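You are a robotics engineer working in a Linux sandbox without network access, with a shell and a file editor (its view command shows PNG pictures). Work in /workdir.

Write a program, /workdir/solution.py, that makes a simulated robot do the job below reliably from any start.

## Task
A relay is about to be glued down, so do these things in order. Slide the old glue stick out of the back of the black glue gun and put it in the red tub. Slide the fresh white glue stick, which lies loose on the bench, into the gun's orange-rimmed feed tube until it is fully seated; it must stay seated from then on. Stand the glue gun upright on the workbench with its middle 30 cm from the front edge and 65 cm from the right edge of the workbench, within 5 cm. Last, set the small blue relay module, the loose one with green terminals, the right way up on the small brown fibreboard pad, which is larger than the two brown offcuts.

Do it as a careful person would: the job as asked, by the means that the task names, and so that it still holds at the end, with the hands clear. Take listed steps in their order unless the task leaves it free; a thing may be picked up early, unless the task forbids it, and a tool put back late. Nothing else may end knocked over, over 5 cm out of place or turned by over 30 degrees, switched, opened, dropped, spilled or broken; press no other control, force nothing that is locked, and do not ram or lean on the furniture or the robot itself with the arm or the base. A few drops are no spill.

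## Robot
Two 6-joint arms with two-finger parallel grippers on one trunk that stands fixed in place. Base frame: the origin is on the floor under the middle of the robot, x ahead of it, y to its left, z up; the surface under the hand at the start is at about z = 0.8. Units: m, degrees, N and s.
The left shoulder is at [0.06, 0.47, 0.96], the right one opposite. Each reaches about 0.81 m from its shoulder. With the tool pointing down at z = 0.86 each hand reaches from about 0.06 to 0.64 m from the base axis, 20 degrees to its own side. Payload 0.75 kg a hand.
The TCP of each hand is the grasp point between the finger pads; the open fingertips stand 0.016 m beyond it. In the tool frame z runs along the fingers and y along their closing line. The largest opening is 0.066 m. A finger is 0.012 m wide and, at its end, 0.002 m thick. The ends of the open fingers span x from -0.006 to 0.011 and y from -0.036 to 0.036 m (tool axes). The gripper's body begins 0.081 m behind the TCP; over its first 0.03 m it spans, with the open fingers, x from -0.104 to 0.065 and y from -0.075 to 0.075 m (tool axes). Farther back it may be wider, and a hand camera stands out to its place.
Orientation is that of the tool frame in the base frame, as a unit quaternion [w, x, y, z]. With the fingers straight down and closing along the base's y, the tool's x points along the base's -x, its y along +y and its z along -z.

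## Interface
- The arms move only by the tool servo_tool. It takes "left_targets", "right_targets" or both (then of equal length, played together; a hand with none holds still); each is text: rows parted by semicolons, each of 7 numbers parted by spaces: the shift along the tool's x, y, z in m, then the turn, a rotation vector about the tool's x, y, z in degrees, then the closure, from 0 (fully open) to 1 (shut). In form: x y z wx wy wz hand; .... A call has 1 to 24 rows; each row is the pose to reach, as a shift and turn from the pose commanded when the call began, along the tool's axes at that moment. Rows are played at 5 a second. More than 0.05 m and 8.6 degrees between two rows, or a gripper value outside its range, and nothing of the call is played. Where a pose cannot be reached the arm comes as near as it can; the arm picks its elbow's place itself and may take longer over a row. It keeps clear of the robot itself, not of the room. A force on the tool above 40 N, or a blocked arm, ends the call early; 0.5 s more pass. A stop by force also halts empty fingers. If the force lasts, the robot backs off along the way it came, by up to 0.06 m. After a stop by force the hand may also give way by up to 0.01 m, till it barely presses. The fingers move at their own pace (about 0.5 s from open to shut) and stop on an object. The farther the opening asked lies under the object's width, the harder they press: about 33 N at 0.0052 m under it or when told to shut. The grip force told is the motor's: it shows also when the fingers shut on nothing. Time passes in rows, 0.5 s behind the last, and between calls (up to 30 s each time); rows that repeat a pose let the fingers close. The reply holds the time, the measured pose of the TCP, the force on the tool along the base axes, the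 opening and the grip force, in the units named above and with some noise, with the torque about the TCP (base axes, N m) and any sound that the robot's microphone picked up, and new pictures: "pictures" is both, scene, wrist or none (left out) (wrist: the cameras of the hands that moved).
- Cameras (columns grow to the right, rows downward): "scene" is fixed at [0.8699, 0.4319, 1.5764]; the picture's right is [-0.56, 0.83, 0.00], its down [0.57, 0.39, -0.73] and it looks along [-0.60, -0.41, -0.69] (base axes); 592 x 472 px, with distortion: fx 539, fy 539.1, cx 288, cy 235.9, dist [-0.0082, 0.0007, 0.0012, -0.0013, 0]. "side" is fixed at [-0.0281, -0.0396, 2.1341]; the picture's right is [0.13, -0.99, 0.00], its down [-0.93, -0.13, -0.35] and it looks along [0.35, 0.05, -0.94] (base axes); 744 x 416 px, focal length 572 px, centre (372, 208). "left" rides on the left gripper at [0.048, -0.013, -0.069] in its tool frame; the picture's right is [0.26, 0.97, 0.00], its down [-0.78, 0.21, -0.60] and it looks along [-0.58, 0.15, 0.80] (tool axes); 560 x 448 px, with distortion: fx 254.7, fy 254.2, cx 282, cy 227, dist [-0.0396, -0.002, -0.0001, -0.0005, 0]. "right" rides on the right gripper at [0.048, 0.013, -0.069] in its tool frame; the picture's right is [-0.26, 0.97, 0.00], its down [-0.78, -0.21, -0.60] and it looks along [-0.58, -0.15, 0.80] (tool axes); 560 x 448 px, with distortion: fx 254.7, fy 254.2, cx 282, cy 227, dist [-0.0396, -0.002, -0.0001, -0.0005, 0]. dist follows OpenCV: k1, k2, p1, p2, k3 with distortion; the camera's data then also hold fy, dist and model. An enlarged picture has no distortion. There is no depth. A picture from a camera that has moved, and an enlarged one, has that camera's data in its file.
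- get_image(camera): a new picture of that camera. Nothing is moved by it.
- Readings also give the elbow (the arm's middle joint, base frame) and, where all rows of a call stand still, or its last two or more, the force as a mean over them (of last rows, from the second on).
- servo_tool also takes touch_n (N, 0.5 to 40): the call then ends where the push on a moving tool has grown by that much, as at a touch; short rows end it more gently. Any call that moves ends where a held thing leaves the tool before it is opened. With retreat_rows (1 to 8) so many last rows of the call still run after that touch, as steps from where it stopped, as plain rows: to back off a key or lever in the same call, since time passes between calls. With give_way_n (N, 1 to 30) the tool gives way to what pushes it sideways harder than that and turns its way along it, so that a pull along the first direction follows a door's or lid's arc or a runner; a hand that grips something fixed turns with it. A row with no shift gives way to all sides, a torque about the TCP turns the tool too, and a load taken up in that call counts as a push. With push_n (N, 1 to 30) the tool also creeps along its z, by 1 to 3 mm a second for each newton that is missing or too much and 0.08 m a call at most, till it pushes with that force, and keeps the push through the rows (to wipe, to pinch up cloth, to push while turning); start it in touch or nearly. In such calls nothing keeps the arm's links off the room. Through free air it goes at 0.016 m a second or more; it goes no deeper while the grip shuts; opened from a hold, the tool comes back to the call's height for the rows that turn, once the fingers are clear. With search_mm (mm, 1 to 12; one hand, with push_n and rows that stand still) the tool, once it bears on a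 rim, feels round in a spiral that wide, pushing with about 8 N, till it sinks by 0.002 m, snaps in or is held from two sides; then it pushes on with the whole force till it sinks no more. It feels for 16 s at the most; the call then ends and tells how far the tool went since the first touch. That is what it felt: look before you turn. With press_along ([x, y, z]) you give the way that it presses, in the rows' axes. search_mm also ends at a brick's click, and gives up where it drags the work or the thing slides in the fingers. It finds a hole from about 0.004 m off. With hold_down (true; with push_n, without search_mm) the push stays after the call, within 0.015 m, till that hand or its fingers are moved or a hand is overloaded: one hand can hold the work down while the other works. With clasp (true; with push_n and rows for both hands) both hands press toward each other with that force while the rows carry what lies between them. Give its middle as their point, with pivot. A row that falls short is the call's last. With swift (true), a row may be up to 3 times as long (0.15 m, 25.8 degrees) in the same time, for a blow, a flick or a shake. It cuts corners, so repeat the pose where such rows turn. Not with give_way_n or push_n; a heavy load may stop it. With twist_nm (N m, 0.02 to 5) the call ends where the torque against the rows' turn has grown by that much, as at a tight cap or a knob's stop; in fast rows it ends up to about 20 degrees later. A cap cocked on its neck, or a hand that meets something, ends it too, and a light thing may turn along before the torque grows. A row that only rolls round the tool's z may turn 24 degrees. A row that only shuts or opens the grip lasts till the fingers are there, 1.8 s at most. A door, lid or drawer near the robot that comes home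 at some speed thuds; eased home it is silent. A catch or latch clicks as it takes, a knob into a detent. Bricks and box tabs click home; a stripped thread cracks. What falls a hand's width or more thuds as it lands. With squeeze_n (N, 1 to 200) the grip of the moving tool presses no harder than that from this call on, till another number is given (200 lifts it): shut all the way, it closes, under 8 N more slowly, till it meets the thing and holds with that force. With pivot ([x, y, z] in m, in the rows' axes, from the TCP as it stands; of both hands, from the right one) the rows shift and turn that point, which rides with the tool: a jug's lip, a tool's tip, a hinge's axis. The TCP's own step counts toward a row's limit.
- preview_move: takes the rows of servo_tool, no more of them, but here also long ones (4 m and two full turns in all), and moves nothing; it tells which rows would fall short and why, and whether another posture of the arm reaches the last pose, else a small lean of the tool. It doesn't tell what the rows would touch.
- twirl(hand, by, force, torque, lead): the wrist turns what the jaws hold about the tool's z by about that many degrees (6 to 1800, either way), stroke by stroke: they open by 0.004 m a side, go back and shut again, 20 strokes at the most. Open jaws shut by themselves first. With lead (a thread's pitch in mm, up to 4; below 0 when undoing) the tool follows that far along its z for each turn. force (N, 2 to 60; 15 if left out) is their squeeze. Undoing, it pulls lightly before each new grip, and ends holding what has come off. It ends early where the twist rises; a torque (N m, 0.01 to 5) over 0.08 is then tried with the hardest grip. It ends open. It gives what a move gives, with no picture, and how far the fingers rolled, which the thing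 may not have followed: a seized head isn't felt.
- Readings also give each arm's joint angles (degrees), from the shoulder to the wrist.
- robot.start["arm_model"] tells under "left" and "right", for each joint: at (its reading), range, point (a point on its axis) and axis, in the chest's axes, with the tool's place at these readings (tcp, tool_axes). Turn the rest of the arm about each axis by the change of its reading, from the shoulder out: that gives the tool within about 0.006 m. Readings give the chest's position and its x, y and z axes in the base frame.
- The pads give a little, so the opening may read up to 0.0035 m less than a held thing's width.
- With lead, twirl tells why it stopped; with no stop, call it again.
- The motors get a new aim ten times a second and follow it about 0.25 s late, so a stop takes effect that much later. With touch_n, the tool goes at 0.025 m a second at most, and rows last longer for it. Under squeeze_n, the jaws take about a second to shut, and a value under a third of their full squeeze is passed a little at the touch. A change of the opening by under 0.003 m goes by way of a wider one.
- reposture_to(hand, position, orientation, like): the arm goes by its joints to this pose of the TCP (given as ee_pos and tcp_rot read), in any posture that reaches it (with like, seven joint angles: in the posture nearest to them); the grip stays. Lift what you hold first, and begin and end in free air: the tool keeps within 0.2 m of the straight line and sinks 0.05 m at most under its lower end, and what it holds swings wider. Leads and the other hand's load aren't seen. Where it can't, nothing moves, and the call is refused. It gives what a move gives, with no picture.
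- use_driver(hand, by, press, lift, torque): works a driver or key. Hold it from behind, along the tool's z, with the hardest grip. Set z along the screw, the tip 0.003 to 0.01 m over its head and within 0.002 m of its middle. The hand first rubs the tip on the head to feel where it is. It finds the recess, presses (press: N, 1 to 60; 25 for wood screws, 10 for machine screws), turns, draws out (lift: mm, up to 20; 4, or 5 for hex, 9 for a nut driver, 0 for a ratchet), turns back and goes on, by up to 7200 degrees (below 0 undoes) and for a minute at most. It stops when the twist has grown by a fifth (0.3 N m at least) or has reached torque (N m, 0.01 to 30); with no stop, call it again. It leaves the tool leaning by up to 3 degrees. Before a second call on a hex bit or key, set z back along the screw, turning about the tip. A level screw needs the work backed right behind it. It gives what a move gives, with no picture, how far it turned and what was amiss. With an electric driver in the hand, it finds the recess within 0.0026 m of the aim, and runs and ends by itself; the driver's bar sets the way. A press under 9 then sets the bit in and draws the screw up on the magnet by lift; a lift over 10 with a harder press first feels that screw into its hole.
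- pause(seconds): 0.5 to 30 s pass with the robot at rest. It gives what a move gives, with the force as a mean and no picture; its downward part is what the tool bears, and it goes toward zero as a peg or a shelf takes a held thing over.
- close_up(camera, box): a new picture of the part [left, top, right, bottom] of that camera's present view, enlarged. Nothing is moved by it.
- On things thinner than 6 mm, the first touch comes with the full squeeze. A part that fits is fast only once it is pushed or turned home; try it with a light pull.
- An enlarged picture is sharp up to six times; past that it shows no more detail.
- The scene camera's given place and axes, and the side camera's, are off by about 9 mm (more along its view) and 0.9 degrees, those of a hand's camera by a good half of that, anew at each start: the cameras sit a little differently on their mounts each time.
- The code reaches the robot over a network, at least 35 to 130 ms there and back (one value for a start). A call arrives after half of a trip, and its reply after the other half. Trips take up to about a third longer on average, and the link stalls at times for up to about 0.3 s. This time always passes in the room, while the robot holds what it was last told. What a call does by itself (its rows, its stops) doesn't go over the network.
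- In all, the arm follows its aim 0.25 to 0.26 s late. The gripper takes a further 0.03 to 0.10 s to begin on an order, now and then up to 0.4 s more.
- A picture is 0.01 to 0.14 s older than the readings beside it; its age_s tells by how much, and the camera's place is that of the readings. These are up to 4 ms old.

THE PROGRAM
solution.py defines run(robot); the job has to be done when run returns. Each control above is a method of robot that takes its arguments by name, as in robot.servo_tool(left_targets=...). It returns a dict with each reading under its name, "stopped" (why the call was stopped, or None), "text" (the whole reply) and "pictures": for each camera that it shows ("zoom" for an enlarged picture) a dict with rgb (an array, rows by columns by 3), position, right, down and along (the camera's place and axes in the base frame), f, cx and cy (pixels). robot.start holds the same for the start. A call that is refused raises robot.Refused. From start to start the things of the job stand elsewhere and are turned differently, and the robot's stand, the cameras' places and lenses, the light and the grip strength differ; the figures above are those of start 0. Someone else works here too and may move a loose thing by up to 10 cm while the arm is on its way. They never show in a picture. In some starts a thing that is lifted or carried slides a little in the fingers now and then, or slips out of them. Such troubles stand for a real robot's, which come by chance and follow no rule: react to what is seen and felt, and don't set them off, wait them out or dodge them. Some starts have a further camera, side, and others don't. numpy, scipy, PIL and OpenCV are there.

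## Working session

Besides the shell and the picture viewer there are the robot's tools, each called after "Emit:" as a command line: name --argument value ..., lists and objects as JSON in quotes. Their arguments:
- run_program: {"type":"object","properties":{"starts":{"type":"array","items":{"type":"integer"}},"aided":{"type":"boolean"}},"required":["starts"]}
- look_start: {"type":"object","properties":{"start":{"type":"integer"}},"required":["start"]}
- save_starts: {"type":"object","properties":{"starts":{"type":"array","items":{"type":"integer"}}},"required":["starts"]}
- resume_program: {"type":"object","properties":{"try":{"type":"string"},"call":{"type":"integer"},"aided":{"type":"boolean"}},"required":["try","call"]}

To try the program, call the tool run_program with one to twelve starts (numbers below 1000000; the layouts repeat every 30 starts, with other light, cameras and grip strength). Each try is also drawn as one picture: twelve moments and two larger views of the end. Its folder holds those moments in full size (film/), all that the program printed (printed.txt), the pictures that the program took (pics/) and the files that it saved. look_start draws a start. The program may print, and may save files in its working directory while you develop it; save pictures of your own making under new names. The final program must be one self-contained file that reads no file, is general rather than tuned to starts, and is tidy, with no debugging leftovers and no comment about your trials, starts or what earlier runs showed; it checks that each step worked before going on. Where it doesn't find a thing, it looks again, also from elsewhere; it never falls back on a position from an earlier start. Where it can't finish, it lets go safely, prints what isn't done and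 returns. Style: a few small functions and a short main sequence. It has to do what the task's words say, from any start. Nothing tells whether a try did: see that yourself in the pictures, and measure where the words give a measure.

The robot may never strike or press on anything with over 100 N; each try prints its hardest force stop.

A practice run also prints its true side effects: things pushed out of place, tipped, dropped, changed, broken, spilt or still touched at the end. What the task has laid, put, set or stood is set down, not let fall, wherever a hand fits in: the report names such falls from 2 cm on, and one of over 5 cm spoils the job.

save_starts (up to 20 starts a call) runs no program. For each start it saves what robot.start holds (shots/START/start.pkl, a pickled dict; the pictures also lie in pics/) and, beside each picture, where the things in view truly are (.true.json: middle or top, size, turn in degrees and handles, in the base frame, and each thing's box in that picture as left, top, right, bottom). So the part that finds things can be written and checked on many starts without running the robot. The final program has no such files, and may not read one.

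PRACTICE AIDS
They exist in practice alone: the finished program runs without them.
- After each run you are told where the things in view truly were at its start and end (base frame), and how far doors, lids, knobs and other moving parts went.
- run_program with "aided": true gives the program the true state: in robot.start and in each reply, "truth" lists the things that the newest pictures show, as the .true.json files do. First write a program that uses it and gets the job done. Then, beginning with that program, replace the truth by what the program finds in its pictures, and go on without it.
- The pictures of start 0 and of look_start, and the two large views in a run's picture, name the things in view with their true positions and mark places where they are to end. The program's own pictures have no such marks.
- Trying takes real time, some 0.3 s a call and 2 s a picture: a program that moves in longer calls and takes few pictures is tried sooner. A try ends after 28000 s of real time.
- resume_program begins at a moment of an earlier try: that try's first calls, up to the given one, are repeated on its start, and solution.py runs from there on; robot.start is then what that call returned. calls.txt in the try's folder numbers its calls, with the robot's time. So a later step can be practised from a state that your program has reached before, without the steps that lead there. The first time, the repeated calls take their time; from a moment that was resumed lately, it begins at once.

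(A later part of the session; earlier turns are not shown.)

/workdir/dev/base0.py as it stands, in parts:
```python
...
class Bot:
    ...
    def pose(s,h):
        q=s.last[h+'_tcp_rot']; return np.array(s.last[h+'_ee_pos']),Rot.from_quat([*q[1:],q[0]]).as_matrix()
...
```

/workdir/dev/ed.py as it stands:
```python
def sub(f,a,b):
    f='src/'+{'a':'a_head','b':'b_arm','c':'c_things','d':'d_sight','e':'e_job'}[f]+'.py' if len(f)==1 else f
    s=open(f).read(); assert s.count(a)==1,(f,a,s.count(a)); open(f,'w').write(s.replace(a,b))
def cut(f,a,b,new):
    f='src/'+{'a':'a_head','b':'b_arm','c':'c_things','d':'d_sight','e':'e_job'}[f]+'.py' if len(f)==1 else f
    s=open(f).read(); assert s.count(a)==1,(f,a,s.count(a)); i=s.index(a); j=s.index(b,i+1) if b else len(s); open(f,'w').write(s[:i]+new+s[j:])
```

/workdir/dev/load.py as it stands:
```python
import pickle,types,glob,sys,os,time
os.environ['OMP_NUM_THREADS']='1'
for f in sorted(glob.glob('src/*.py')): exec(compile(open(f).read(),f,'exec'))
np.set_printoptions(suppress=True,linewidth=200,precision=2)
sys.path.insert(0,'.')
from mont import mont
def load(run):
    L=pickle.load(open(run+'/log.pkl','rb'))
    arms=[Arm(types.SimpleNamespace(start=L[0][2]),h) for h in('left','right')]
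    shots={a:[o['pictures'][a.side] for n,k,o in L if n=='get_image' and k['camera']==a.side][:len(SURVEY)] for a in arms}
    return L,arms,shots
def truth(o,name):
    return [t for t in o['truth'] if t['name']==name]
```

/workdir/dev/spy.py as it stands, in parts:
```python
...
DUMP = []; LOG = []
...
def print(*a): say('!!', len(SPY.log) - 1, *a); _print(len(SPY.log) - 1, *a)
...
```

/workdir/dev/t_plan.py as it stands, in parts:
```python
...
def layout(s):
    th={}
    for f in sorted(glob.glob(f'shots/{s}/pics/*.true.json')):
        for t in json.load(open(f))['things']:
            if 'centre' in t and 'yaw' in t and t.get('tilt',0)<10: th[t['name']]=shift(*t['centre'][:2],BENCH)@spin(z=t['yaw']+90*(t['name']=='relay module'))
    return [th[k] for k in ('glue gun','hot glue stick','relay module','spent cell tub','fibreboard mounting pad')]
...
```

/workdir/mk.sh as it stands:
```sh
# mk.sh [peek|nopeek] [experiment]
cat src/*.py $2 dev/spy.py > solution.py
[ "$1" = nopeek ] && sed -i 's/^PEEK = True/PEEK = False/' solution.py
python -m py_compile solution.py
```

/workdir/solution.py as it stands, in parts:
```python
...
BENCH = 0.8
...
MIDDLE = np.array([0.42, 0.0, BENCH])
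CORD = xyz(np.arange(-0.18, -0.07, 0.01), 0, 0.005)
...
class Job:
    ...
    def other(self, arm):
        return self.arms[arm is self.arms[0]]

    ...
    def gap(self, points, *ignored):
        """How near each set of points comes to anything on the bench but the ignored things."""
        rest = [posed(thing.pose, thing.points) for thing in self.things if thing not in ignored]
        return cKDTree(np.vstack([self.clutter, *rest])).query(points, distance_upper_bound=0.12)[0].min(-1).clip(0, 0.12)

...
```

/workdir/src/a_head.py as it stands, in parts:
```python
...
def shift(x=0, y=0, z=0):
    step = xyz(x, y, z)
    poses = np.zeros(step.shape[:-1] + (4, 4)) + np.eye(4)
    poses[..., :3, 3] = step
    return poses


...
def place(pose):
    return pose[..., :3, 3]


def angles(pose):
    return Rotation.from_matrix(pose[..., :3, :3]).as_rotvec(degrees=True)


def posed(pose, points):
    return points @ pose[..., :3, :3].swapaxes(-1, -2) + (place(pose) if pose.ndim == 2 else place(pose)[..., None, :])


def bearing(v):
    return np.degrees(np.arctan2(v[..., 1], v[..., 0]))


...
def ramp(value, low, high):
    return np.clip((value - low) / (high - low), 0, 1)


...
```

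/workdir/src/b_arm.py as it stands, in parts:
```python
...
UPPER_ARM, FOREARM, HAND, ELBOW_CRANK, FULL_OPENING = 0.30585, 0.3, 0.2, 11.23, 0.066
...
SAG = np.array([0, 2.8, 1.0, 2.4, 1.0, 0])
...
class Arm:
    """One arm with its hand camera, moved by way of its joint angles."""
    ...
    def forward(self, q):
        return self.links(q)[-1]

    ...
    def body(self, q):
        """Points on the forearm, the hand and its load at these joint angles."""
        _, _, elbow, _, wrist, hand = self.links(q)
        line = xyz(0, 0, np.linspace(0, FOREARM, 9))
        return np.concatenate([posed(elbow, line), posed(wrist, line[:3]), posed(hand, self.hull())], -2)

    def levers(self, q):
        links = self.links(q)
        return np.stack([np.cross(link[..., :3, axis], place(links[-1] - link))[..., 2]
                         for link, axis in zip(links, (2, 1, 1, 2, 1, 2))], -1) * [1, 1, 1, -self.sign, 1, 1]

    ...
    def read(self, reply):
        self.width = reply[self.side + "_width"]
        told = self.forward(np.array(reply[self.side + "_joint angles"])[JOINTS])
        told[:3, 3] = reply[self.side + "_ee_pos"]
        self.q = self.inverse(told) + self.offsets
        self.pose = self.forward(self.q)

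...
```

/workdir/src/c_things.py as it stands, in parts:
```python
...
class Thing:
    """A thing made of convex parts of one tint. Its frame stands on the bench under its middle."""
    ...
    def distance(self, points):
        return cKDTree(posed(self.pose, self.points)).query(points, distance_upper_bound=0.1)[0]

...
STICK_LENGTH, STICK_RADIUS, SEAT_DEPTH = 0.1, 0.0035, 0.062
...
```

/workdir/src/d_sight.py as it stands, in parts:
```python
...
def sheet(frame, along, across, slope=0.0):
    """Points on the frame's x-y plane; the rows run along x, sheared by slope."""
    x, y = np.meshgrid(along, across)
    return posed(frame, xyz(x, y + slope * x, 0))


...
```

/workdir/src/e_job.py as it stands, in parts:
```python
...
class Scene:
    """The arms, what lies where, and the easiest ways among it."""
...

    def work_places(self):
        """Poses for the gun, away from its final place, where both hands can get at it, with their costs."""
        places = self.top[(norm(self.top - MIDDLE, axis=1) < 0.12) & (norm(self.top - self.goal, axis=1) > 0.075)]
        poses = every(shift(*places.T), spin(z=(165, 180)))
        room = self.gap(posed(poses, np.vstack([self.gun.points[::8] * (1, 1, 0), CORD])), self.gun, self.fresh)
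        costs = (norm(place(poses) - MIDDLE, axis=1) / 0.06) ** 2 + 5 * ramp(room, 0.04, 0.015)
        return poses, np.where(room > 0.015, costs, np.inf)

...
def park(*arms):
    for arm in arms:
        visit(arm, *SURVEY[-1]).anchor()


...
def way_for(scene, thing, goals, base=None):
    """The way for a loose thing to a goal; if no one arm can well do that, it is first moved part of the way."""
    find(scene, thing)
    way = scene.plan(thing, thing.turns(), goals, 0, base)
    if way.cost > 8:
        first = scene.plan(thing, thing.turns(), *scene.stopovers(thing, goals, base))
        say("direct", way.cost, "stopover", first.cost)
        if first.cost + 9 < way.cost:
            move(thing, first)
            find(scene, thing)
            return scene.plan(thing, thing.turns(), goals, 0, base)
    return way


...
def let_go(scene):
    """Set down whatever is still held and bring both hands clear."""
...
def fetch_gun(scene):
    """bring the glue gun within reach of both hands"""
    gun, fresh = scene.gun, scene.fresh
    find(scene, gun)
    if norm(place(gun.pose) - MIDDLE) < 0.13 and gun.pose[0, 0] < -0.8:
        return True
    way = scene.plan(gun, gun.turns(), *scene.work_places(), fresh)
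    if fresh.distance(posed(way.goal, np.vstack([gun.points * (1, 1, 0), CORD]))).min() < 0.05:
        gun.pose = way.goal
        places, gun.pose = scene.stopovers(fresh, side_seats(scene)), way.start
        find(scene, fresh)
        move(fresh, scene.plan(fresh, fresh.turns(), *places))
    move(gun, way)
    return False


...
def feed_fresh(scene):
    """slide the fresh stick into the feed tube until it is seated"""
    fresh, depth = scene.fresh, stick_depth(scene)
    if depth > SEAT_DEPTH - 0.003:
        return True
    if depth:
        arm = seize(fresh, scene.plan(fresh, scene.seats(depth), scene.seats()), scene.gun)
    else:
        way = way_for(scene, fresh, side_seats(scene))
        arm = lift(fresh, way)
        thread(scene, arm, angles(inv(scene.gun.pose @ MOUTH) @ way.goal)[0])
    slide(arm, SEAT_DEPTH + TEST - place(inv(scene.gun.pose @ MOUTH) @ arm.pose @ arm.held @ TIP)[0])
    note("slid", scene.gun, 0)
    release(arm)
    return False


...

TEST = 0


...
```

```bash
cd /workdir && head -12 dev/t_plan.py; cat > dev/t_mock.py <<'E'
__name__='x'; exec(open('dev/t_plan.py').read())
g0,c0,o0=pickle.load(open('dev/cl.pkl','rb'))
LOG=[];DUMP=[];OUT=[]
def say(*a):
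    if a[0]=='watch cost': OUT.append(f'W{a[1]:.0f}/{a[3]:.1f}')
    if a[0]=='closed': OUT.append(f'{a[1][:3].upper()}{a[2][0]}{a[3]:.0f}{"_" if a[4] else "^"}')
    if a[0]=='direct': OUT.append(f'(d{a[1]:.0f},s{a[3]:.0f})')
def note(*a): pass
peek=note
def play(s,orders):
    orders=np.array(orders); P=s.forward(np.vstack([s.order,orders])); st=inv(P[:-1])@P[1:]
    if norm(place(st),axis=1).max()>0.05 or norm(angles(st),axis=1).max()>8.6: OUT.append(f'ROW!{norm(place(st),axis=1).max():.3f},{norm(angles(st),axis=1).max():.1f}')
    if (orders<s.limits[0]).any() or (orders>s.limits[1]).any() or orders[:,4].min()<8 or orders[:,2].min()<25: OUT.append(f'LIM!{sys._getframe(2).f_code.co_name}{orders.min(0).round()}{orders.max(0).round()}')
    s.order=orders[-1]; q=orders.copy()
    for _ in range(4): q=orders-SAG*s.levers(q)
    s.q=q[-1]; s.pose=s.forward(s.q); s.width=s.load.grip.width if s.load else (1-s.closure)*FULL_OPENING
    B=s.body(q); d=cKDTree(s.other.body(s.other.q)).query(B)[0].min()
    if d<0.05: OUT.append(f'ARM!{d:.3f}')
    if sys._getframe(1).f_code.co_name=='travel':
        g=S.gap(B,s.load,None).min()
        if g<0.015 or B[...,2].min()<BENCH+0.015: OUT.append(f'GAP!{sys._getframe(2).f_code.co_name}{g:.3f},{B[...,2].min():.3f}')
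Arm.play=play; Arm.anchor=lambda s:None; Arm.shoot=lambda s:None; Arm.zoom=lambda *a:None
Arm.view=lambda s,p:types.SimpleNamespace(sample=lambda *a:np.ones(2))
Thing.spot=lambda s,*a:(1,s.pose); sighted=lambda v,a,*r:a
_sd=stick_depth
def stick_depth(scene): _sd(scene); return DEPTHS.pop(0)
start=pickle.load(open('shots/0/start.pkl','rb'))
for s in map(int,sys.argv[1:]):
    S=Scene(types.SimpleNamespace(start=start)); OUT.clear(); t=time.time(); DEPTHS=[SEAT_DEPTH,0,SEAT_DEPTH,SEAT_DEPTH]
    for th,p in zip((S.gun,S.fresh,S.relay,S.tub,S.pad),layout(s)): th.pose=p
    S.goal=place(S.gun.pose)-(0.109,0.131,0); S.clutter=c0+S.goal-g0
    S.top=sheet(shift(*S.goal-(0.3,0.65,0)), np.arange(0.02, 0.6, 0.01), np.arange(0.02, 1.2, 0.01))[::2,::2].reshape(-1,3)
    try:
        park(*S.arms)
        for step in (fetch_gun, discard_old, feed_fresh, stand_gun, set_relay, check_seat):
            while not step(S): pass
            if step is fetch_gun: OUT.append(f'{place(S.gun.pose)[:2]}{bearing(S.gun.pose[:,0])%360:.0f}')
        let_go(S)
    except Trouble as e: OUT.append('TROUBLE '+str(e))
    print(s,*OUT,f'{time.time()-t:.0f}s',flush=True)
E
(python dev/t_mock.py $(seq 0 14) > /tmp/m1.txt 2>&1 &  python dev/t_mock.py $(seq 15 29) > /tmp/m2.txt 2>&1; wait); cat /tmp/m1.txt /tmp/m2.txt | cut -c1-330
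```

```text
exec(open('dev/load.py').read()); exec(open('dev/note.py').read())
import json
def layout(s):
    th={}
    for f in sorted(glob.glob(f'shots/{s}/pics/*.true.json')):
        for t in json.load(open(f))['things']:
            if 'centre' in t and 'yaw' in t and t.get('tilt',0)<10: th[t['name']]=shift(*t['centre'][:2],BENCH)@spin(z=t['yaw']+90*(t['name']=='relay module'))
    return [th[k] for k in ('glue gun','hot glue stick','relay module','spent cell tub','fibreboard mounting pad')]
if __name__=='__main__':
  ims=[]
  for run in ('runs/007_start7','runs/007_start9'):
    L,arms,shots=load(run); J=Job(types.SimpleNamespace(start=L[0][2])); J.arms=arms; J.survey(shots); print(J.goal)
0 FREl4_ GLUl1_ [0.41 0.03]165 W5/-0.0 OLDr11^ W6/0.5 (d8,s3) FREl8^ W7/0.5 W6/-0.0 GLUl1_ RELl1_ W6/0.3 6s
1 FREl4_ GLUl6_ [0.42 0.02]165 W5/0.3 OLDr10^ GAP!put0.015,0.850 W5/0.3 (d8,s4) FREl8^ W6/0.5 ARM!0.048 W5/0.3 GLUr3_ RELl6_ W6/0.5 6s
2 FREr3_ GLUl4_ [0.39 0.03]165 W6/0.5 OLDr10^ GAP!put0.015,0.850 W5/0.5 (d9,s3) FREr8^ W6/0.5 W6/0.5 GLUr2_ RELl6_ W6/0.5 5s
3 FREr8_ GLUl2_ [0.41 0.02]165 W5/0.5 OLDr11^ GAP!put0.015,0.850 W5/0.3 (d8,s3) FREr8^ W6/0.3 W5/0.5 GLUl1_ RELl1_ W6/0.3 6s
4 FREl5_ GLUl2_ [0.41 0.02]165 W5/0.5 OLDr11^ W5/0.3 (d8,s4) FREl8^ W7/0.5 W5/0.3 GLUl2_ RELl0_ W6/0.3 6s
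5 FREl4_ GLUl2_ [0.41 0.01]165 W5/0.3 OLDr10^ GAP!put0.015,0.850 W5/0.3 (d8,s4) FREl8^ W8/0.5 W5/0.3 GLUl1_ RELl0_ W5/0.3 6s
6 FREl5_ GLUl4_ [0.42 0.03]165 W5/0.3 OLDr11^ GAP!put0.015,0.850 W5/0.3 (d9,s4) FREl9^ W7/0.5 W5/0.3 GLUl2_ (dinf,s2) RELr2_ RELl1_ W8/0.5 6s
7 FREr4_ GLUl4_ [0.39 0.03]165 W6/0.5 OLDr11^ W5/0.5 (d8,s3) FREr8^ W6/0.5 W6/0.5 GLUr2_ RELl0_ W6/0.5 6s
8 FREr5_ GLUl7_ [0.49 0.01]165 W6/0.5 OLDr11^ GAP!put0.015,0.850 W6/0.5 (d9,s3) FREr9^ W7/0.5 W6/0.5 GLUr2_ RELl1_ W6/0.5 5s
9 FREl6_ GLUl6_ [0.42 0.02]165 W5/0.3 OLDr10^ GAP!put0.015,0.850 W5/0.3 (d8,s5) FREl8^ W7/0.5 W5/0.3 GLUr3_ RELl1_ W6/0.5 6s
10 FREr4_ GLUl6_ [0.46 0.04]165 W6/0.5 OLDr11^ GAP!put0.014,0.850 W6/0.5 (d9,s3) FREr9^ W6/0.5 W6/0.5 GLUl3_ RELl0_ W7/0.5 5s
11 GLUl6_ [ 0.47 -0.01]165 W6/0.3 OLDr11^ GAP!put0.015,0.850 W6/0.3 (d9,s4) FREr9^ W6/0.5 W6/0.3 GLUr2_ RELl1_ W5/0.3 5s
12 FREl4_ GLUl3_ [ 0.43 -0.  ]165 W5/0.3 OLDr10^ W5/0.3 (d8,s3) FREl8^ W7/0.5 ARM!0.048 W5/0.3 GLUr2_ RELl0_ W5/0.3 5s
13 FREl3_ GLUl2_ [0.41 0.02]165 W5/0.5 OLDr10^ GAP!put0.015,0.850 W5/0.3 (d8,s3) FREl8^ W7/0.5 W5/0.3 GLUl1_ RELl4_ W6/0.3 5s
14 FREl3_ GLUl4_ [0.42 0.03]165 W5/0.3 OLDr11^ GAP!put0.015,0.850 W5/0.3 (d8,s3) FREl8^ W6/0.5 ARM!0.048 W5/0.3 GLUl2_ RELl0_ W8/0.5 5s
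15 FREr3_ GLUl2_ [0.41 0.02]165 W5/0.5 OLDr11^ W5/0.3 (d8,s3) FREr8^ W6/0.5 W5/0.5 GLUl2_ RELl0_ W6/0.3 6s
16 FREl5_ GLUl2_ [0.39 0.01]165 W6/0.5 OLDr11^ GAP!put0.014,0.850 W6/0.5 (d8,s4) FREl8^ W7/0.5 W6/0.5 GLUl1_ RELl0_ W6/0.3 5s
17 FREl4_ GLUl4_ [0.39 0.03]165 W6/0.5 OLDr10^ GAP!put0.015,0.850 W5/0.5 (d8,s3) FREl8^ W7/0.5 W5/0.5 GLUr2_ (dinf,s1) RELr1_ RELl0_ W6/0.5 6s
18 FREr5_ GLUl8_ [0.5  0.06]165 W6/0.3 OLDr12^ GAP!put0.015,0.850 W6/0.5 (d10,s5) FREr10^ W6/0.3 ARM!0.042 ARM!0.042 ARM!0.042 ARM!0.042 ARM!0.036 W6/0.5 GLUl3_ RELl1_ W7/0.5 5s
19 FREl3_ GLUl2_ [0.41 0.02]165 W5/0.5 OLDr10^ GAP!put0.015,0.850 W5/0.3 (d8,s3) FREl8^ W7/0.5 W5/0.3 GLUl1_ RELl2_ W6/0.3 6s
20 FREr6_ GLUl2_ [0.41 0.02]165 W5/0.5 OLDr11^ GAP!put0.015,0.850 W5/0.3 (d9,s3) FREr9^ W6/0.5 W5/0.5 GLUl1_ RELl0_ W6/0.3 6s
21 FREr11_ GLUl6_ [0.46 0.04]165 W6/0.5 OLDr11^ GAP!put0.015,0.850 W6/0.5 (d9,s6) FREr9^ W7/0.5 W6/0.5 GLUl3_ RELl0_ W7/0.5 6s
22 FREr3_ GLUl2_ [0.41 0.02]165 W5/0.5 OLDr10^ GAP!put0.015,0.850 W5/0.3 (d8,s3) FREr8^ W6/0.5 W5/0.5 GLUl1_ RELl4_ W6/0.3 6s
23 FREl3_ GLUl4_ [0.44 0.03]165 W5/0.3 OLDr11^ GAP!put0.015,0.850 W5/0.3 (d8,s3) FREl8^ W7/0.5 W5/0.3 GLUl2_ RELl0_ W8/0.7 5s
24 FREr4_ GLUl1_ [0.41 0.03]165 W5/-0.0 OLDr10^ GAP!put0.015,0.850 W6/0.5 (d9,s3) FREr9^ W6/0.5 W5/-0.0 GLUl1_ RELl2_ W6/0.3 6s
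25 FREr3_ GLUl3_ [ 0.41 -0.  ]165 W5/0.3 OLDr10^ W5/0.3 (d8,s3) FREr8^ W6/0.5 W5/0.3 GLUr1_ RELl0_ W5/0.3 5s
26 FREl4_ GLUl3_ [0.43 0.02]165 W6/0.5 OLDr11^ W6/0.5 (d8,s3) FREl8^ W6/0.3 W6/0.5 GLUl2_ RELl1_ W6/0.3 6s
27 GLUl8_ [0.51 0.01]165 W6/0.5 OLDr11^ W6/0.5 (d9,s3) FREr9^ W8/0.7 W6/0.5 GLUr3_ RELr1_ W6/0.5 4s
28 FREl4_ GLUl2_ [0.43 0.03]165 W5/0.3 OLDr11^ GAP!put0.015,0.850 W5/0.3 (d8,s3) FREl8^ W7/0.5 W5/0.3 GLUl1_ RELl0_ W7/0.5 6s
29 FREr3_ GLUl2_ [0.41 0.02]165 W5/0.5 OLDr10^ GAP!put0.015,0.850 W5/0.3 (d8,s3) FREr8^ W6/0.5 W5/0.5 GLUl2_ RELl0_ W6/0.3 7s
```

```bash
cd /workdir && python - <<'E'
exec(open('dev/ed.py').read())
sub('e','''        room = self.gap(posed(poses, np.vstack([self.gun.points[::8] * (1, 1, 0), CORD])), self.gun, self.fresh)
        costs = (norm(place(poses) - MIDDLE, axis=1) / 0.06) ** 2 + 5 * ramp(room, 0.04, 0.015)
''','''        room = self.gap(self.footprint(poses), self.gun, self.fresh)
        costs = (norm(place(poses) - MIDDLE, axis=1) / 0.06) ** 2 + 5 * ramp(room, 0.04, 0.015) + self.stick_in_way(poses)
''')
sub('e','''    def work_places(self):''','''    def footprint(self, poses):
        """Points on the bench under the gun and its cord at these poses."""
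        return posed(poses, np.vstack([self.gun.points[::8] * (1, 1, 0), CORD]))

    def stick_in_way(self, poses):
        return self.fresh.distance(self.footprint(poses)).min(-1) < 0.05

    def work_places(self):''')
sub('e','if fresh.distance(posed(way.goal, np.vstack([gun.points * (1, 1, 0), CORD]))).min() < 0.05:','if scene.stick_in_way(way.goal):')
sub('e','if way.cost > 8:','if way.cost > 10:')
sub('e','TEST = 0\n','TEST = -0.015\n')
sub('e','SEAT_DEPTH + TEST -','SEAT_DEPTH + TEST * (not depth) -')
E
sh mk.sh
```

```text
(no output)
```

Emit:
run_program --starts '[1,2,3,4,5,6]' --aided true

```text
start 1: the program ran to its end; ended at 447 s after 240 calls; force stops 0; side effects: none; picture: runs/015_start1/film.png
truly, at the start (base frame, m): hot glue stick middle [0.671, 0.096, 0.904], turned 113.0 degrees; spent cell tub middle [0.465, -0.225, 0.82], turned 106.0 degrees; hot glue stick middle [0.365, 0.061, 0.804], turned -22.0 degrees; glue gun feed tube top [0.658, 0.125, 0.866], turned -96.0 degrees; glue gun middle [0.669, 0.101, 0.86], turned 113.0 degrees; workbench middle [0.72, 0.21, 0.4], turned -90.0 degrees; relay module middle [0.358, -0.141, 0.808], turned 164.0 degrees; fibreboard mounting pad middle [0.444, 0.214, 0.803], turned 158.0 degrees; cap middle [0.415, -0.5, 0.929], turned -90.0 degrees; test button middle [0.616, -0.239, 0.823], slid to -0.0 (shut 0.0, open 0.002); cell tester middle [0.63, -0.21, 0.815], turned -90.0 degrees; bottle of rinse water middle [0.415, -0.5, 0.868], turned -90.0 degrees; tester bay spring middle [0.655, -0.242, 0.822], slid to -0.0016 (shut -0.002, open 0.001); fan test button middle [0.588, 0.248, 0.825], slid to -0.0 (shut 0.0, open 0.002)
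truly, at the end (base frame, m): hot glue stick middle [0.412, 0.062, 0.904], turned 156.0 degrees; spent cell tub middle [0.465, -0.225, 0.82], turned 106.0 degrees; hot glue stick middle [0.321, 0.019, 0.804], turned -32.0 degrees; glue gun feed tube top [0.382, 0.075, 0.865], turned -36.0 degrees; glue gun middle [0.408, 0.07, 0.859], turned 167.0 degrees; workbench middle [0.72, 0.21, 0.4], turned -90.0 degrees; relay module middle [0.358, -0.141, 0.808], turned 164.0 degrees; fibreboard mounting pad middle [0.444, 0.214, 0.803], turned 158.0 degrees; cap middle [0.415, -0.5, 0.929], turned -90.0 degrees; bottle of rinse water middle [0.415, -0.5, 0.868], turned -90.0 degrees; flux cleaning toothbrush middle [0.325, -0.55, 0.808], turned -82.0 degrees; lab beaker middle [0.43, -0.605, 0.847], turned -90.0 degrees; load switch middle [0.588, 0.4, 0.824], turned to -12.0 degrees (shut -12.0, open 12.0); charge switch middle [0.588, 0.355, 0.824], turned to -12.0 degrees (shut -12.0, open 12.0)
truly, parts that move: test button slides from 0 (shut) to 2 (open) mm: -0 at the start, -0 to -0 on the way, -0 at the end; tester bay spring slides from -2 (shut) to 1 (open) mm: -1.6 at the start, -1.6 to -1.6 on the way, -1.6 at the end; fan test button slides from 0 (shut) to 2 (open) mm: -0 at the start, -0 to -0 on the way, -0 at the end; load switch turns from -12 (shut) to 12 (open) degrees: -12 at the start, -12 to -12 on the way, -12 at the end; charge switch turns from -12 (shut) to 12 (open) degrees: -12 at the start, -12 to -12 on the way, -12 at the end; speed dial turns from 0 (shut) to 240 (open) degrees: 0 at the start, 0 to 0 on the way, 0 at the end; glue gun trigger turns from 0 (shut) to 16 (open) degrees: -0 at the start, -0 to -0 on the way, -0 at the end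; centre holder bay spring slides from -2 (shut) to 1 (open) mm: -0.1 at the start, -0.1 to -0.1 on the way, -0.1 at the end
90 While trying to slide the old stick out of the gun and put it in the tub: the glue gun is no longer where it was
112 While trying to slide the old stick out of the gun and put it in the tub: the glue gun is no longer where it was
129 While trying to slide the old stick out of the gun and put it in the tub: the glue gun is no longer where it was
147 While trying to slide the old stick out of the gun and put it in the tub: the glue gun is no longer where it was
169 While trying to slide the old stick out of the gun and put it in the tub: the glue gun is no longer where it was
192 While trying to slide the old stick out of the gun and put it in the tub: the glue gun is no longer where it was
214 While trying to slide the old stick out of the gun and put it in the tub: the glue gun is no longer where it was
231 While trying to slide the old stick out of the gun and put it in the tub: the glue gun is no longer where it was
240 Not done: slide the old stick out of the gun and put it in the tub
240 Not done: slide the fresh stick into the feed tube until it is seated
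240 Not done: stand the glue gun at its place
240 Not done: set the relay on the pad
240 Not done: keep the fresh stick seated

start 2: the program ran to its end; ended at 832 s after 440 calls; force stops 0; side effects: none; picture: runs/015_start2/film.png
truly, at the start (base frame, m): hot glue stick middle [0.621, 0.046, 0.904], turned 113.0 degrees; spent cell tub middle [0.312, -0.344, 0.82], turned -142.0 degrees; hot glue stick middle [0.309, -0.018, 0.804], turned 147.0 degrees; glue gun feed tube top [0.608, 0.075, 0.866], turned -96.0 degrees; glue gun middle [0.619, 0.051, 0.86], turned 113.0 degrees; workbench middle [0.67, 0.16, 0.4], turned -90.0 degrees; relay module middle [0.303, -0.147, 0.808], turned -106.0 degrees; fibreboard mounting pad middle [0.421, 0.189, 0.803], turned 91.0 degrees; fan test button middle [0.538, 0.198, 0.825], slid to -0.0 (shut 0.0, open 0.002); speed dial middle [0.538, 0.255, 0.829], turned to 0.0 degrees (shut 0.0, open 240.0); charge switch middle [0.538, 0.305, 0.824], turned to -12.0 degrees (shut -12.0, open 12.0); red motor wire middle [0.607, 0.193, 0.838]; glue gun trigger middle [0.618, 0.052, 0.839], turned to -0.0 degrees (shut 0.0, open 16.0); battery board middle [0.59, 0.235, 0.822], turned -90.0 degrees; black battery wire middle [0.626, 0.197, 0.831]; black current sensor link wire middle [0.612, 0.19, 0.81]
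truly, at the end (base frame, m): hot glue stick middle [0.316, -0.341, 0.806], turned 5.0 degrees; spent cell tub middle [0.312, -0.344, 0.82], turned -142.0 degrees; hot glue stick middle [0.445, -0.009, 0.903], turned -18.0 degrees; glue gun feed tube top [0.415, 0.0, 0.864], turned -47.0 degrees; glue gun middle [0.44, -0.008, 0.858], turned 162.0 degrees; workbench middle [0.67, 0.16, 0.4], turned -90.0 degrees; relay module middle [0.303, -0.147, 0.808], turned -106.0 degrees; fibreboard mounting pad middle [0.421, 0.189, 0.803], turned 91.0 degrees; cap middle [0.365, -0.55, 0.929], turned -90.0 degrees; bottle of rinse water middle [0.365, -0.55, 0.868], turned -90.0 degrees; flux cleaning toothbrush middle [0.275, -0.6, 0.808], turned -82.0 degrees; lab beaker middle [0.38, -0.655, 0.847], turned -90.0 degrees; load switch middle [0.538, 0.35, 0.824], turned to -12.0 degrees (shut -12.0, open 12.0); fibreboard offcut middle [0.53, 0.5, 0.801], turned -20.0 degrees; charge switch middle [0.538, 0.305, 0.824], turned to -12.0 degrees (shut -12.0, open 12.0); speed dial middle [0.538, 0.255, 0.829], turned to 0.0 degrees (shut 0.0, open 240.0)
truly, parts that move: fan test button slides from 0 (shut) to 2 (open) mm: -0 at the start, -0 to -0 on the way, -0 at the end; speed dial turns from 0 (shut) to 240 (open) degrees: 0 at the start, 0 to 0 on the way, 0 at the end; charge switch turns from -12 (shut) to 12 (open) degrees: -12 at the start, -12 to -12 on the way, -12 at the end; glue gun trigger turns from 0 (shut) to 16 (open) degrees: -0 at the start, -0 to -0 on the way, -0 at the end; test button slides from 0 (shut) to 2 (open) mm: -0 at the start, -0 to -0 on the way, -0 at the end; load switch turns from -12 (shut) to 12 (open) degrees: -12 at the start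, -12 to -12 on the way, -12 at the end; centre holder bay spring slides from -2 (shut) to 1 (open) mm: -0.1 at the start, -0.1 to -0.1 on the way, -0.1 at the end; front holder bay spring slides from -2 (shut) to 1 (open) mm: -0.1 at the start, -0.1 to -0.1 on the way, -0.1 at the end
71 While trying to slide the old stick out of the gun and put it in the tub: the glue gun is no longer where it was
143 While trying to slide the fresh stick into the feed tube until it is seated: the fresh stick is no longer where it was
440 Not done: slide the fresh stick into the feed tube until it is seated
440 Not done: stand the glue gun at its place
440 Not done: set the relay on the pad
440 Not done: keep the fresh stick seated

start 3: the program ran to its end; ended at 607 s after 331 calls; force stops 0; side effects: none; picture: runs/015_start3/film.png
truly, at the start (base frame, m): hot glue stick middle [0.621, 0.096, 0.904], turned 113.0 degrees; spent cell tub middle [0.451, -0.254, 0.82], turned -70.0 degrees; hot glue stick middle [0.524, 0.048, 0.804], turned -124.0 degrees; glue gun feed tube top [0.608, 0.125, 0.866], turned -96.0 degrees; glue gun middle [0.619, 0.101, 0.86], turned 113.0 degrees; workbench middle [0.67, 0.21, 0.4], turned -90.0 degrees; relay module middle [0.283, -0.063, 0.808], turned -156.0 degrees; fibreboard mounting pad middle [0.368, 0.272, 0.803], turned 52.0 degrees; fan test button middle [0.538, 0.248, 0.825], slid to -0.0 (shut 0.0, open 0.002); speed dial middle [0.538, 0.305, 0.829], turned to 0.0 degrees (shut 0.0, open 240.0); glue gun trigger middle [0.618, 0.102, 0.839], turned to -0.0 degrees (shut 0.0, open 16.0); red motor wire middle [0.607, 0.243, 0.838]; battery board middle [0.59, 0.285, 0.822], turned -90.0 degrees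; lithium cell with the torn sleeve middle [0.626, 0.176, 0.814], turned 92.0 degrees; black battery wire middle [0.626, 0.247, 0.831]; black current sensor link wire middle [0.612, 0.24, 0.81]
truly, at the end (base frame, m): hot glue stick middle [0.454, -0.247, 0.806], turned 144.0 degrees; spent cell tub middle [0.451, -0.254, 0.82], turned -70.0 degrees; hot glue stick middle [0.416, 0.025, 0.903], turned -16.0 degrees; glue gun feed tube top [0.386, 0.034, 0.864], turned -46.0 degrees; glue gun middle [0.411, 0.026, 0.858], turned 163.0 degrees; workbench middle [0.67, 0.21, 0.4], turned -90.0 degrees; relay module middle [0.283, -0.063, 0.808], turned -156.0 degrees; fibreboard mounting pad middle [0.368, 0.272, 0.803], turned 52.0 degrees; cap middle [0.365, -0.5, 0.929], turned -90.0 degrees; bottle of rinse water middle [0.365, -0.5, 0.868], turned -90.0 degrees; flux cleaning toothbrush middle [0.275, -0.55, 0.808], turned -82.0 degrees; lab beaker middle [0.38, -0.605, 0.847], turned -90.0 degrees; load switch middle [0.538, 0.4, 0.824], turned to -12.0 degrees (shut -12.0, open 12.0); charge switch middle [0.538, 0.355, 0.824], turned to -12.0 degrees (shut -12.0, open 12.0); speed dial middle [0.538, 0.305, 0.829], turned to 0.0 degrees (shut 0.0, open 240.0)
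truly, parts that move: fan test button slides from 0 (shut) to 2 (open) mm: -0 at the start, -0 to -0 on the way, -0 at the end; speed dial turns from 0 (shut) to 240 (open) degrees: 0 at the start, 0 to 0 on the way, 0 at the end; glue gun trigger turns from 0 (shut) to 16 (open) degrees: -0 at the start, -0 to -0 on the way, -0 at the end; test button slides from 0 (shut) to 2 (open) mm: -0 at the start, -0 to -0 on the way, -0 at the end; back holder bay spring slides from -2 (shut) to 1 (open) mm: -0.1 at the start, -0.1 to -0.1 on the way, -0.1 at the end; charge switch turns from -12 (shut) to 12 (open) degrees: -12 at the start, -12 to -12 on the way, -12 at the end; load switch turns from -12 (shut) to 12 (open) degrees: -12 at the start, -12 to -12 on the way, -12 at the end; tester bay spring slides from -2 (shut) to 1 (open) mm: -1.6 at the start, -1.6 to -1.6 on the way, -1.6 at the end
240 While trying to slide the fresh stick into the feed tube until it is seated: the feed tube's rim is not in sight
283 While trying to slide the fresh stick into the feed tube until it is seated: the feed tube's rim is not in sight
296 While trying to slide the fresh stick into the feed tube until it is seated: the feed tube's rim is not in sight
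309 While trying to slide the fresh stick into the feed tube until it is seated: the feed tube's rim is not in sight
322 While trying to slide the fresh stick into the feed tube until it is seated: the feed tube's rim is not in sight
331 Not done: slide the fresh stick into the feed tube until it is seated
331 Not done: stand the glue gun at its place
331 Not done: set the relay on the pad
331 Not done: keep the fresh stick seated

start 4: the program ran to its end; ended at 698 s after 386 calls; force stops 1, the hardest at 40 N; side effects: none; picture: runs/015_start4/film.png
truly, at the start (base frame, m): hot glue stick middle [0.621, 0.096, 0.904], turned 113.0 degrees; spent cell tub middle [0.361, -0.151, 0.82], turned -176.0 degrees; hot glue stick middle [0.46, 0.026, 0.804], turned -44.0 degrees; glue gun feed tube top [0.608, 0.125, 0.866], turned -96.0 degrees; glue gun middle [0.619, 0.101, 0.86], turned 113.0 degrees; workbench middle [0.67, 0.21, 0.4], turned -90.0 degrees; relay module middle [0.297, 0.076, 0.808], turned 143.0 degrees; fibreboard mounting pad middle [0.416, 0.149, 0.803], turned -150.0 degrees; fan test button middle [0.538, 0.248, 0.825], slid to -0.0 (shut 0.0, open 0.002); test button middle [0.566, -0.239, 0.823], slid to -0.0 (shut 0.0, open 0.002); speed dial middle [0.538, 0.305, 0.829], turned to 0.0 degrees (shut 0.0, open 240.0); cell tester middle [0.579, -0.21, 0.815], turned -90.0 degrees; glue gun trigger middle [0.618, 0.102, 0.839], turned to -0.0 degrees (shut 0.0, open 16.0); red motor wire middle [0.607, 0.243, 0.838]; charge switch middle [0.538, 0.355, 0.824], turned to -12.0 degrees (shut -12.0, open 12.0); lithium cell with the torn sleeve middle [0.626, 0.176, 0.814], turned 92.0 degrees
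truly, at the end (base frame, m): hot glue stick middle [0.363, -0.153, 0.806], turned -29.0 degrees; spent cell tub middle [0.361, -0.151, 0.82], turned -176.0 degrees; hot glue stick middle [0.409, 0.022, 0.903], turned -17.0 degrees; glue gun feed tube top [0.379, 0.031, 0.864], turned -46.0 degrees; glue gun middle [0.404, 0.023, 0.858], turned 163.0 degrees; workbench middle [0.67, 0.21, 0.4], turned -90.0 degrees; relay module middle [0.297, 0.076, 0.808], turned 143.0 degrees; fibreboard mounting pad middle [0.416, 0.149, 0.803], turned -150.0 degrees; cap middle [0.365, -0.5, 0.929], turned -90.0 degrees; bottle of rinse water middle [0.365, -0.5, 0.868], turned -90.0 degrees; flux cleaning toothbrush middle [0.275, -0.55, 0.808], turned -82.0 degrees; lab beaker middle [0.38, -0.605, 0.847], turned -90.0 degrees; load switch middle [0.538, 0.4, 0.824], turned to -12.0 degrees (shut -12.0, open 12.0); charge switch middle [0.538, 0.355, 0.824], turned to -12.0 degrees (shut -12.0, open 12.0); fibreboard offcut middle [0.53, 0.55, 0.801], turned -20.0 degrees; speed dial middle [0.538, 0.305, 0.829], turned to 0.0 degrees (shut 0.0, open 240.0)
truly, parts that move: fan test button slides from 0 (shut) to 2 (open) mm: -0 at the start, -0 to -0 on the way, -0 at the end; test button slides from 0 (shut) to 2 (open) mm: -0 at the start, -0 to -0 on the way, -0 at the end; speed dial turns from 0 (shut) to 240 (open) degrees: 0 at the start, 0 to 0 on the way, 0 at the end; glue gun trigger turns from 0 (shut) to 16 (open) degrees: -0 at the start, -0 to -0 on the way, -0 at the end; charge switch turns from -12 (shut) to 12 (open) degrees: -12 at the start, -12 to -12 on the way, -12 at the end; load switch turns from -12 (shut) to 12 (open) degrees: -12 at the start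, -12 to -12 on the way, -12 at the end; tester bay spring slides from -2 (shut) to 1 (open) mm: -1.6 at the start, -1.6 to -1.6 on the way, -1.6 at the end; centre holder bay spring slides from -2 (shut) to 1 (open) mm: -0.1 at the start, -0.1 to -0.1 on the way, -0.1 at the end
92 While trying to slide the old stick out of the gun and put it in the tub: the feed tube's rim is not in sight
161 While trying to slide the fresh stick into the feed tube until it is seated: the left arm was stopped: stopped in row 1 (left hand): the force on the tool passed its limit at 40 N (the readings are from after the stop); the commanded pose is now the measured one
179 While trying to slide the fresh stick into the feed tube until it is seated: the feed tube's rim is not in sight
192 While trying to slide the fresh stick into the feed tube until it is seated: the feed tube's rim is not in sight
205 While trying to slide the fresh stick into the feed tube until it is seated: the feed tube's rim is not in sight
225 While trying to slide the fresh stick into the feed tube until it is seated: the fresh stick is no longer where it was
348 While trying to slide the fresh stick into the feed tube until it is seated: the feed tube's rim is not in sight
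386 Not done: slide the fresh stick into the feed tube until it is seated
386 Not done: stand the glue gun at its place
386 Not done: set the relay on the pad
386 Not done: keep the fresh stick seated

start 5: the program ran to its end; ended at 743 s after 403 calls; force stops 0; side effects: none; picture: runs/015_start5/film.png
truly, at the start (base frame, m): hot glue stick middle [0.621, 0.146, 0.904], turned 113.0 degrees; spent cell tub middle [0.404, -0.166, 0.82], turned 87.0 degrees; hot glue stick middle [0.417, -0.008, 0.804], turned 135.0 degrees; glue gun feed tube top [0.608, 0.175, 0.866], turned -96.0 degrees; glue gun middle [0.619, 0.151, 0.86], turned 113.0 degrees; workbench middle [0.67, 0.26, 0.4], turned -90.0 degrees; relay module middle [0.354, 0.102, 0.808], turned -73.0 degrees; fibreboard mounting pad middle [0.376, 0.266, 0.803], turned 55.0 degrees; fan test button middle [0.538, 0.298, 0.825], slid to -0.0 (shut 0.0, open 0.002); speed dial middle [0.538, 0.355, 0.829], turned to 0.0 degrees (shut 0.0, open 240.0); charge switch middle [0.538, 0.405, 0.824], turned to -12.0 degrees (shut -12.0, open 12.0); red motor wire middle [0.608, 0.293, 0.838]; battery board middle [0.59, 0.335, 0.822], turned -90.0 degrees; load switch middle [0.538, 0.45, 0.824], turned to -12.0 degrees (shut -12.0, open 12.0); black battery wire middle [0.626, 0.297, 0.831]; black current sensor link wire middle [0.612, 0.29, 0.81]
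truly, at the end (base frame, m): hot glue stick middle [0.403, -0.165, 0.806], turned 119.0 degrees; spent cell tub middle [0.404, -0.166, 0.82], turned 87.0 degrees; hot glue stick middle [0.427, 0.026, 0.903], turned -15.0 degrees; glue gun feed tube top [0.397, 0.035, 0.864], turned -45.0 degrees; glue gun middle [0.422, 0.027, 0.858], turned 163.0 degrees; workbench middle [0.67, 0.26, 0.4], turned -90.0 degrees; relay module middle [0.354, 0.102, 0.808], turned -73.0 degrees; fibreboard mounting pad middle [0.376, 0.266, 0.803], turned 55.0 degrees; cap middle [0.365, -0.45, 0.929], turned -90.0 degrees; bottle of rinse water middle [0.365, -0.45, 0.868], turned -90.0 degrees; flux cleaning toothbrush middle [0.275, -0.5, 0.808], turned -82.0 degrees; lab beaker middle [0.38, -0.555, 0.847], turned -90.0 degrees; load switch middle [0.538, 0.45, 0.824], turned to -12.0 degrees (shut -12.0, open 12.0); charge switch middle [0.538, 0.405, 0.824], turned to -12.0 degrees (shut -12.0, open 12.0); speed dial middle [0.538, 0.355, 0.829], turned to 0.0 degrees (shut 0.0, open 240.0); fibreboard offcut middle [0.53, 0.6, 0.801], turned -20.0 degrees
truly, parts that move: fan test button slides from 0 (shut) to 2 (open) mm: -0 at the start, -0 to -0 on the way, -0 at the end; speed dial turns from 0 (shut) to 240 (open) degrees: 0 at the start, 0 to 0 on the way, 0 at the end; charge switch turns from -12 (shut) to 12 (open) degrees: -12 at the start, -12 to -12 on the way, -12 at the end; load switch turns from -12 (shut) to 12 (open) degrees: -12 at the start, -12 to -12 on the way, -12 at the end; test button slides from 0 (shut) to 2 (open) mm: -0 at the start, -0 to -0 on the way, -0 at the end; tester bay spring slides from -2 (shut) to 1 (open) mm: -1.6 at the start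, -1.6 to -1.6 on the way, -1.6 at the end; glue gun trigger turns from 0 (shut) to 16 (open) degrees: -0 at the start, -0 to -0 on the way, -0 at the end; front holder bay spring slides from -2 (shut) to 1 (open) mm: -0.1 at the start, -0.1 to -0.1 on the way, -0.1 at the end
136 While trying to slide the fresh stick into the feed tube until it is seated: the feed tube's rim is not in sight
345 While trying to slide the fresh stick into the feed tube until it is seated: the feed tube's rim is not in sight
394 While trying to slide the fresh stick into the feed tube until it is seated: the feed tube's rim is not in sight
403 Not done: slide the fresh stick into the feed tube until it is seated
403 Not done: stand the glue gun at its place
403 Not done: set the relay on the pad
403 Not done: keep the fresh stick seated

start 6: the program ran to its end; ended at 632 s after 342 calls; force stops 0; side effects: none; picture: runs/015_start6/film.png
truly, at the start (base frame, m): hot glue stick middle [0.671, 0.146, 0.904], turned 113.0 degrees; spent cell tub middle [0.507, -0.155, 0.82], turned -177.0 degrees; hot glue stick middle [0.436, 0.082, 0.804], turned 44.0 degrees; glue gun feed tube top [0.658, 0.175, 0.866], turned -96.0 degrees; glue gun middle [0.669, 0.151, 0.86], turned 113.0 degrees; workbench middle [0.72, 0.26, 0.4], turned -90.0 degrees; relay module middle [0.367, -0.093, 0.808], turned -79.0 degrees; fibreboard mounting pad middle [0.382, 0.231, 0.803], turned -8.0 degrees; fan test button middle [0.588, 0.298, 0.825], slid to -0.0 (shut 0.0, open 0.002); speed dial middle [0.588, 0.355, 0.829], turned to 0.0 degrees (shut 0.0, open 240.0); charge switch middle [0.588, 0.405, 0.824], turned to -12.0 degrees (shut -12.0, open 12.0); red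 motor wire middle [0.658, 0.293, 0.838]; battery board middle [0.64, 0.335, 0.822], turned -90.0 degrees; glue gun trigger middle [0.668, 0.152, 0.839], turned to -0.0 degrees (shut 0.0, open 16.0); black battery wire middle [0.676, 0.297, 0.831]; load switch middle [0.588, 0.45, 0.824], turned to -12.0 degrees (shut -12.0, open 12.0)
truly, at the end (base frame, m): hot glue stick middle [0.501, -0.149, 0.806], turned -144.0 degrees; spent cell tub middle [0.507, -0.155, 0.82], turned -177.0 degrees; hot glue stick middle [0.42, 0.031, 0.903], turned 164.0 degrees; glue gun feed tube top [0.389, 0.04, 0.864], turned -45.0 degrees; glue gun middle [0.415, 0.032, 0.858], turned 164.0 degrees; workbench middle [0.72, 0.26, 0.4], turned -90.0 degrees; relay module middle [0.367, -0.093, 0.808], turned -79.0 degrees; fibreboard mounting pad middle [0.382, 0.231, 0.803], turned -8.0 degrees; cap middle [0.415, -0.45, 0.929], turned -90.0 degrees; bottle of rinse water middle [0.415, -0.45, 0.868], turned -90.0 degrees; flux cleaning toothbrush middle [0.325, -0.5, 0.808], turned -82.0 degrees; lab beaker middle [0.43, -0.555, 0.847], turned -90.0 degrees; load switch middle [0.588, 0.45, 0.824], turned to -12.0 degrees (shut -12.0, open 12.0); charge switch middle [0.588, 0.405, 0.824], turned to -12.0 degrees (shut -12.0, open 12.0); speed dial middle [0.588, 0.355, 0.829], turned to 0.0 degrees (shut 0.0, open 240.0)
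truly, parts that move: fan test button slides from 0 (shut) to 2 (open) mm: -0 at the start, -0 to -0 on the way, -0 at the end; speed dial turns from 0 (shut) to 240 (open) degrees: 0 at the start, 0 to 0 on the way, 0 at the end; charge switch turns from -12 (shut) to 12 (open) degrees: -12 at the start, -12 to -12 on the way, -12 at the end; glue gun trigger turns from 0 (shut) to 16 (open) degrees: -0 at the start, -0 to -0 on the way, -0 at the end; load switch turns from -12 (shut) to 12 (open) degrees: -12 at the start, -12 to -12 on the way, -12 at the end; test button slides from 0 (shut) to 2 (open) mm: -0 at the start, -0 to -0 on the way, -0 at the end; tester bay spring slides from -2 (shut) to 1 (open) mm: -1.6 at the start, -1.6 to -1.6 on the way, -1.6 at the end; front holder bay spring slides from -2 (shut) to 1 (open) mm: -0.1 at the start, -0.1 to -0.1 on the way, -0.1 at the end
226 While trying to slide the fresh stick into the feed tube until it is seated: the feed tube's rim is not in sight
266 While trying to slide the fresh stick into the feed tube until it is seated: the feed tube's rim is not in sight
280 While trying to slide the fresh stick into the feed tube until it is seated: the feed tube's rim is not in sight
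342 Not done: slide the fresh stick into the feed tube until it is seated
342 Not done: stand the glue gun at its place
342 Not done: set the relay on the pad
342 Not done: keep the fresh stick seated
```

```bash
cd /workdir && sed -n '7,32p' runs/015_start1/say.txt | grep -v gauge | cut -c1-130; echo; for s in 2 3 4 5 6; do echo == $s; grep -E "^rear|tip fix|entered|in tub|not conf|not found" runs/015_start$s/say.txt | cut -c1-110 | head -11; done
```

```text
[35] find glue gun 0.68 at [671.   96.5 800. ] 114.3 err [ 2.  -4.5 -0.9] 1.3 tilt 0
[38] find fresh stick 0.65 at [364.8  57.4 800. ] 157.6 err [-0.2 -3.6 -0.5] -0.4 tilt 0
[41] confirm fresh stick 0.65 at [365.4  57.4 800. ] 157.6 err [ 0.4 -3.6 -0.5] -0.4 tilt 0
closed fresh stick left 4.1 True 0.0059 [-1.5 -1.2 -1.7]
down 0.0059 [-0.4  1.  -0.1]
[61] confirm glue gun 0.67 at [671.   95.5 800. ] 113.0 err [ 2.  -5.5 -0.9] 0.0 tilt 0
closed glue gun left 7.2 True 0.0403 [-1.5 -0.4 -1.7]
down 0.0348 [ 2.1  0.4 30.7]
[78] find glue gun 0.71 at [401.5  65.  800. ] 162.2 err [-6.5 -5.   0.1] -4.8 tilt 9
[81] find glue gun 0.74 at [403.  64. 800.] 160.2 err [-5.  -6.   0.1] -6.8 tilt 9
watch cost 5.2 cos 0.26
[86] rim glue gun 0.00 at [406.8  60.4 798.1] 160.2 err [-1.2 -9.6 -1.8] -6.8 tilt 9
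rear [41.7 -2.3 -2.4] [ 0.   3.2 -2.5] foot [ 0.1 -0.5 -0.1]
not confirmed glue gun 0.6853954530223155 [-24.    6.    1.9]
!! 90 While trying to slide the old stick out of the gun and put it in the tub: the glue gun is no longer where it was
[103] find glue gun 0.65 at [402.3  62.4 800. ] 157.5 err [-5.7 -7.6  0.1] -9.5 tilt 9
watch cost 5.1 cos 0.26
[108] rim glue gun 0.00 at [404.9  59.8 797.6] 157.5 err [ -3.1 -10.2  -2.3] -9.5 tilt 9

== 2
rear [43.5  0.  -0.8] [-0.  -0.3  0.3] foot [ 0.  -0.2 -1.1]
not confirmed glue gun 0.6953502927787588 [-15.   -1.5   3. ]
rear [43.5 -0.6 -0.8] [-0.  -0.4 -0.8] foot [ 0.   0.  -1.1]
in tub 0.109144926
rear [ 33.7 -30.4  15.7] [  2.  -12.7  -4.9] foot [  0.9 -27.4   8.3]
not confirmed fresh stick 0.309119468385523 [ -3.  -18.4   0. ]
rear [ 46.2 -28.9  18.2] [  2.2  -6.  -15.1] foot [  1.9 -16.7  13.6]
tip fix [ 1.2 -1.5  2.7] [-0.   0.5 -0.5]
   entered [ 0.5 -0.2 -1. ]
tip fix [ 0.5 -0.7 -0.4] [ 0.   0.5 -0.5]
   entered [ 7.8 -0.4  0.6]
== 3
rear [42.3 -0.2 -0.8] [ 0. -0.  0.] foot [ 0.  -0.2 -0.8]
in tub 0.109472424
rear [ 45.1 -25.8  -1.9] [  3.3   4.1 -22.8] foot [ 3.6 -8.5  1.8]
tip fix [-3.7 -0.6 -1. ] [-0.   0.7  0.4]
   entered [ 8.3  0.4 -0.7]
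rear [46.   0.6 -0.9] [-0.  -0.8  1.4] foot [ 0.  -0.5 -1.5]
rear [43.   3.2 -0.5] [-0.   0.5  3. ] foot [ 0.1  1.  -0.1]
== 4
rear [42.7  1.8 -0.7] [ 0.  -0.1  2.1] foot [ 0.   0.3 -0.8]
in tub 0.11028919
rear [ 42.1 -29.   13.3] [  4.  -28.2 -17.2] foot [  6.8 -16.4  -5.8]
rear [ 55.4   0.1 -20.9] [ 3.9 34.6 -0.7] foot [ 9.8 -0.4 10.5]
not confirmed fresh stick 0.24557453630067966 [ 1.  30.4  0. ]
rear [ 66.5 -29.3  -9.5] [ 0.5 12.7 20.6] foot [  5.8 -52.6   4.6]
tip fix [-1.2  2.2 -1.6] [-0.   0.4  0.1]
   entered [ 1.6 -1.4  0.1]
tip fix [-1.   1.  -0.6] [ 0.  0. -0.]
   entered [ 7.4 -0.1  0.4]
rear [44.5  2.5 -1.2] [-0.1  0.5  3. ] foot [ 0.1  0.2 -0.8]
== 5
rear [42.8 -0.2 -0.9] [-0.  -0.1  0.3] foot [ 0.  -0.4 -1. ]
in tub 0.099547066
rear [ 47.6 -22.6 -12.3] [-3.4 31.  -3. ] foot [  6.9 -19.6  12.2]
tip fix [-0.   0.8  0.6] [0.  0.7 0.2]
   entered [-1.5  0.9  2.9]
tip fix [0.5 0.1 0.2] [-0.   0.3  0.3]
   entered [ 9.1  0.5 -0.5]
rear [42.5  0.8 -1. ] [-0.   0.4  1. ] foot [ 0.   0.  -0.7]
rear [43.5  1.8 -1.3] [0.  0.3 2.4] foot [ 0.  -0.  -1.1]
rear [43.   1.6 -1.8] [0.  0.7 1.4] foot [ 0.   0.6 -1.2]
rear [43.   1.8 -1.2] [0.  0.5 2.3] foot [ 0.   0.1 -0.8]
== 6
rear [43.  -0.4 -0.7] [-0.   0.2 -0.3] foot [ 0.  -0.2 -0.6]
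in tub 0.096920274
rear [32.8  3.2 14.5] [-0.7 -6.7  1.9] foot [ 0.2  2.1 10.6]
tip fix [-2.2 -0.   2.3] [ 0.  -0.1 -1.1]
   entered [6.4 0.1 0.8]
rear [46.   0.9 -0.4] [-0.  -0.7  1.7] foot [ 0.  -0.5 -0.9]
rear [43.2  1.5 -1.6] [0.  0.9 2.4] foot [ 0.  -0.3 -1. ]
rear [45.3  1.2 -0.9] [ 0.  -0.4  0.7] foot [ 0.   0.6 -1.2]
rear [42.   0.1 -1.1] [0.  0.5 1.2] foot [ 0.  -0.8 -0.8]
```

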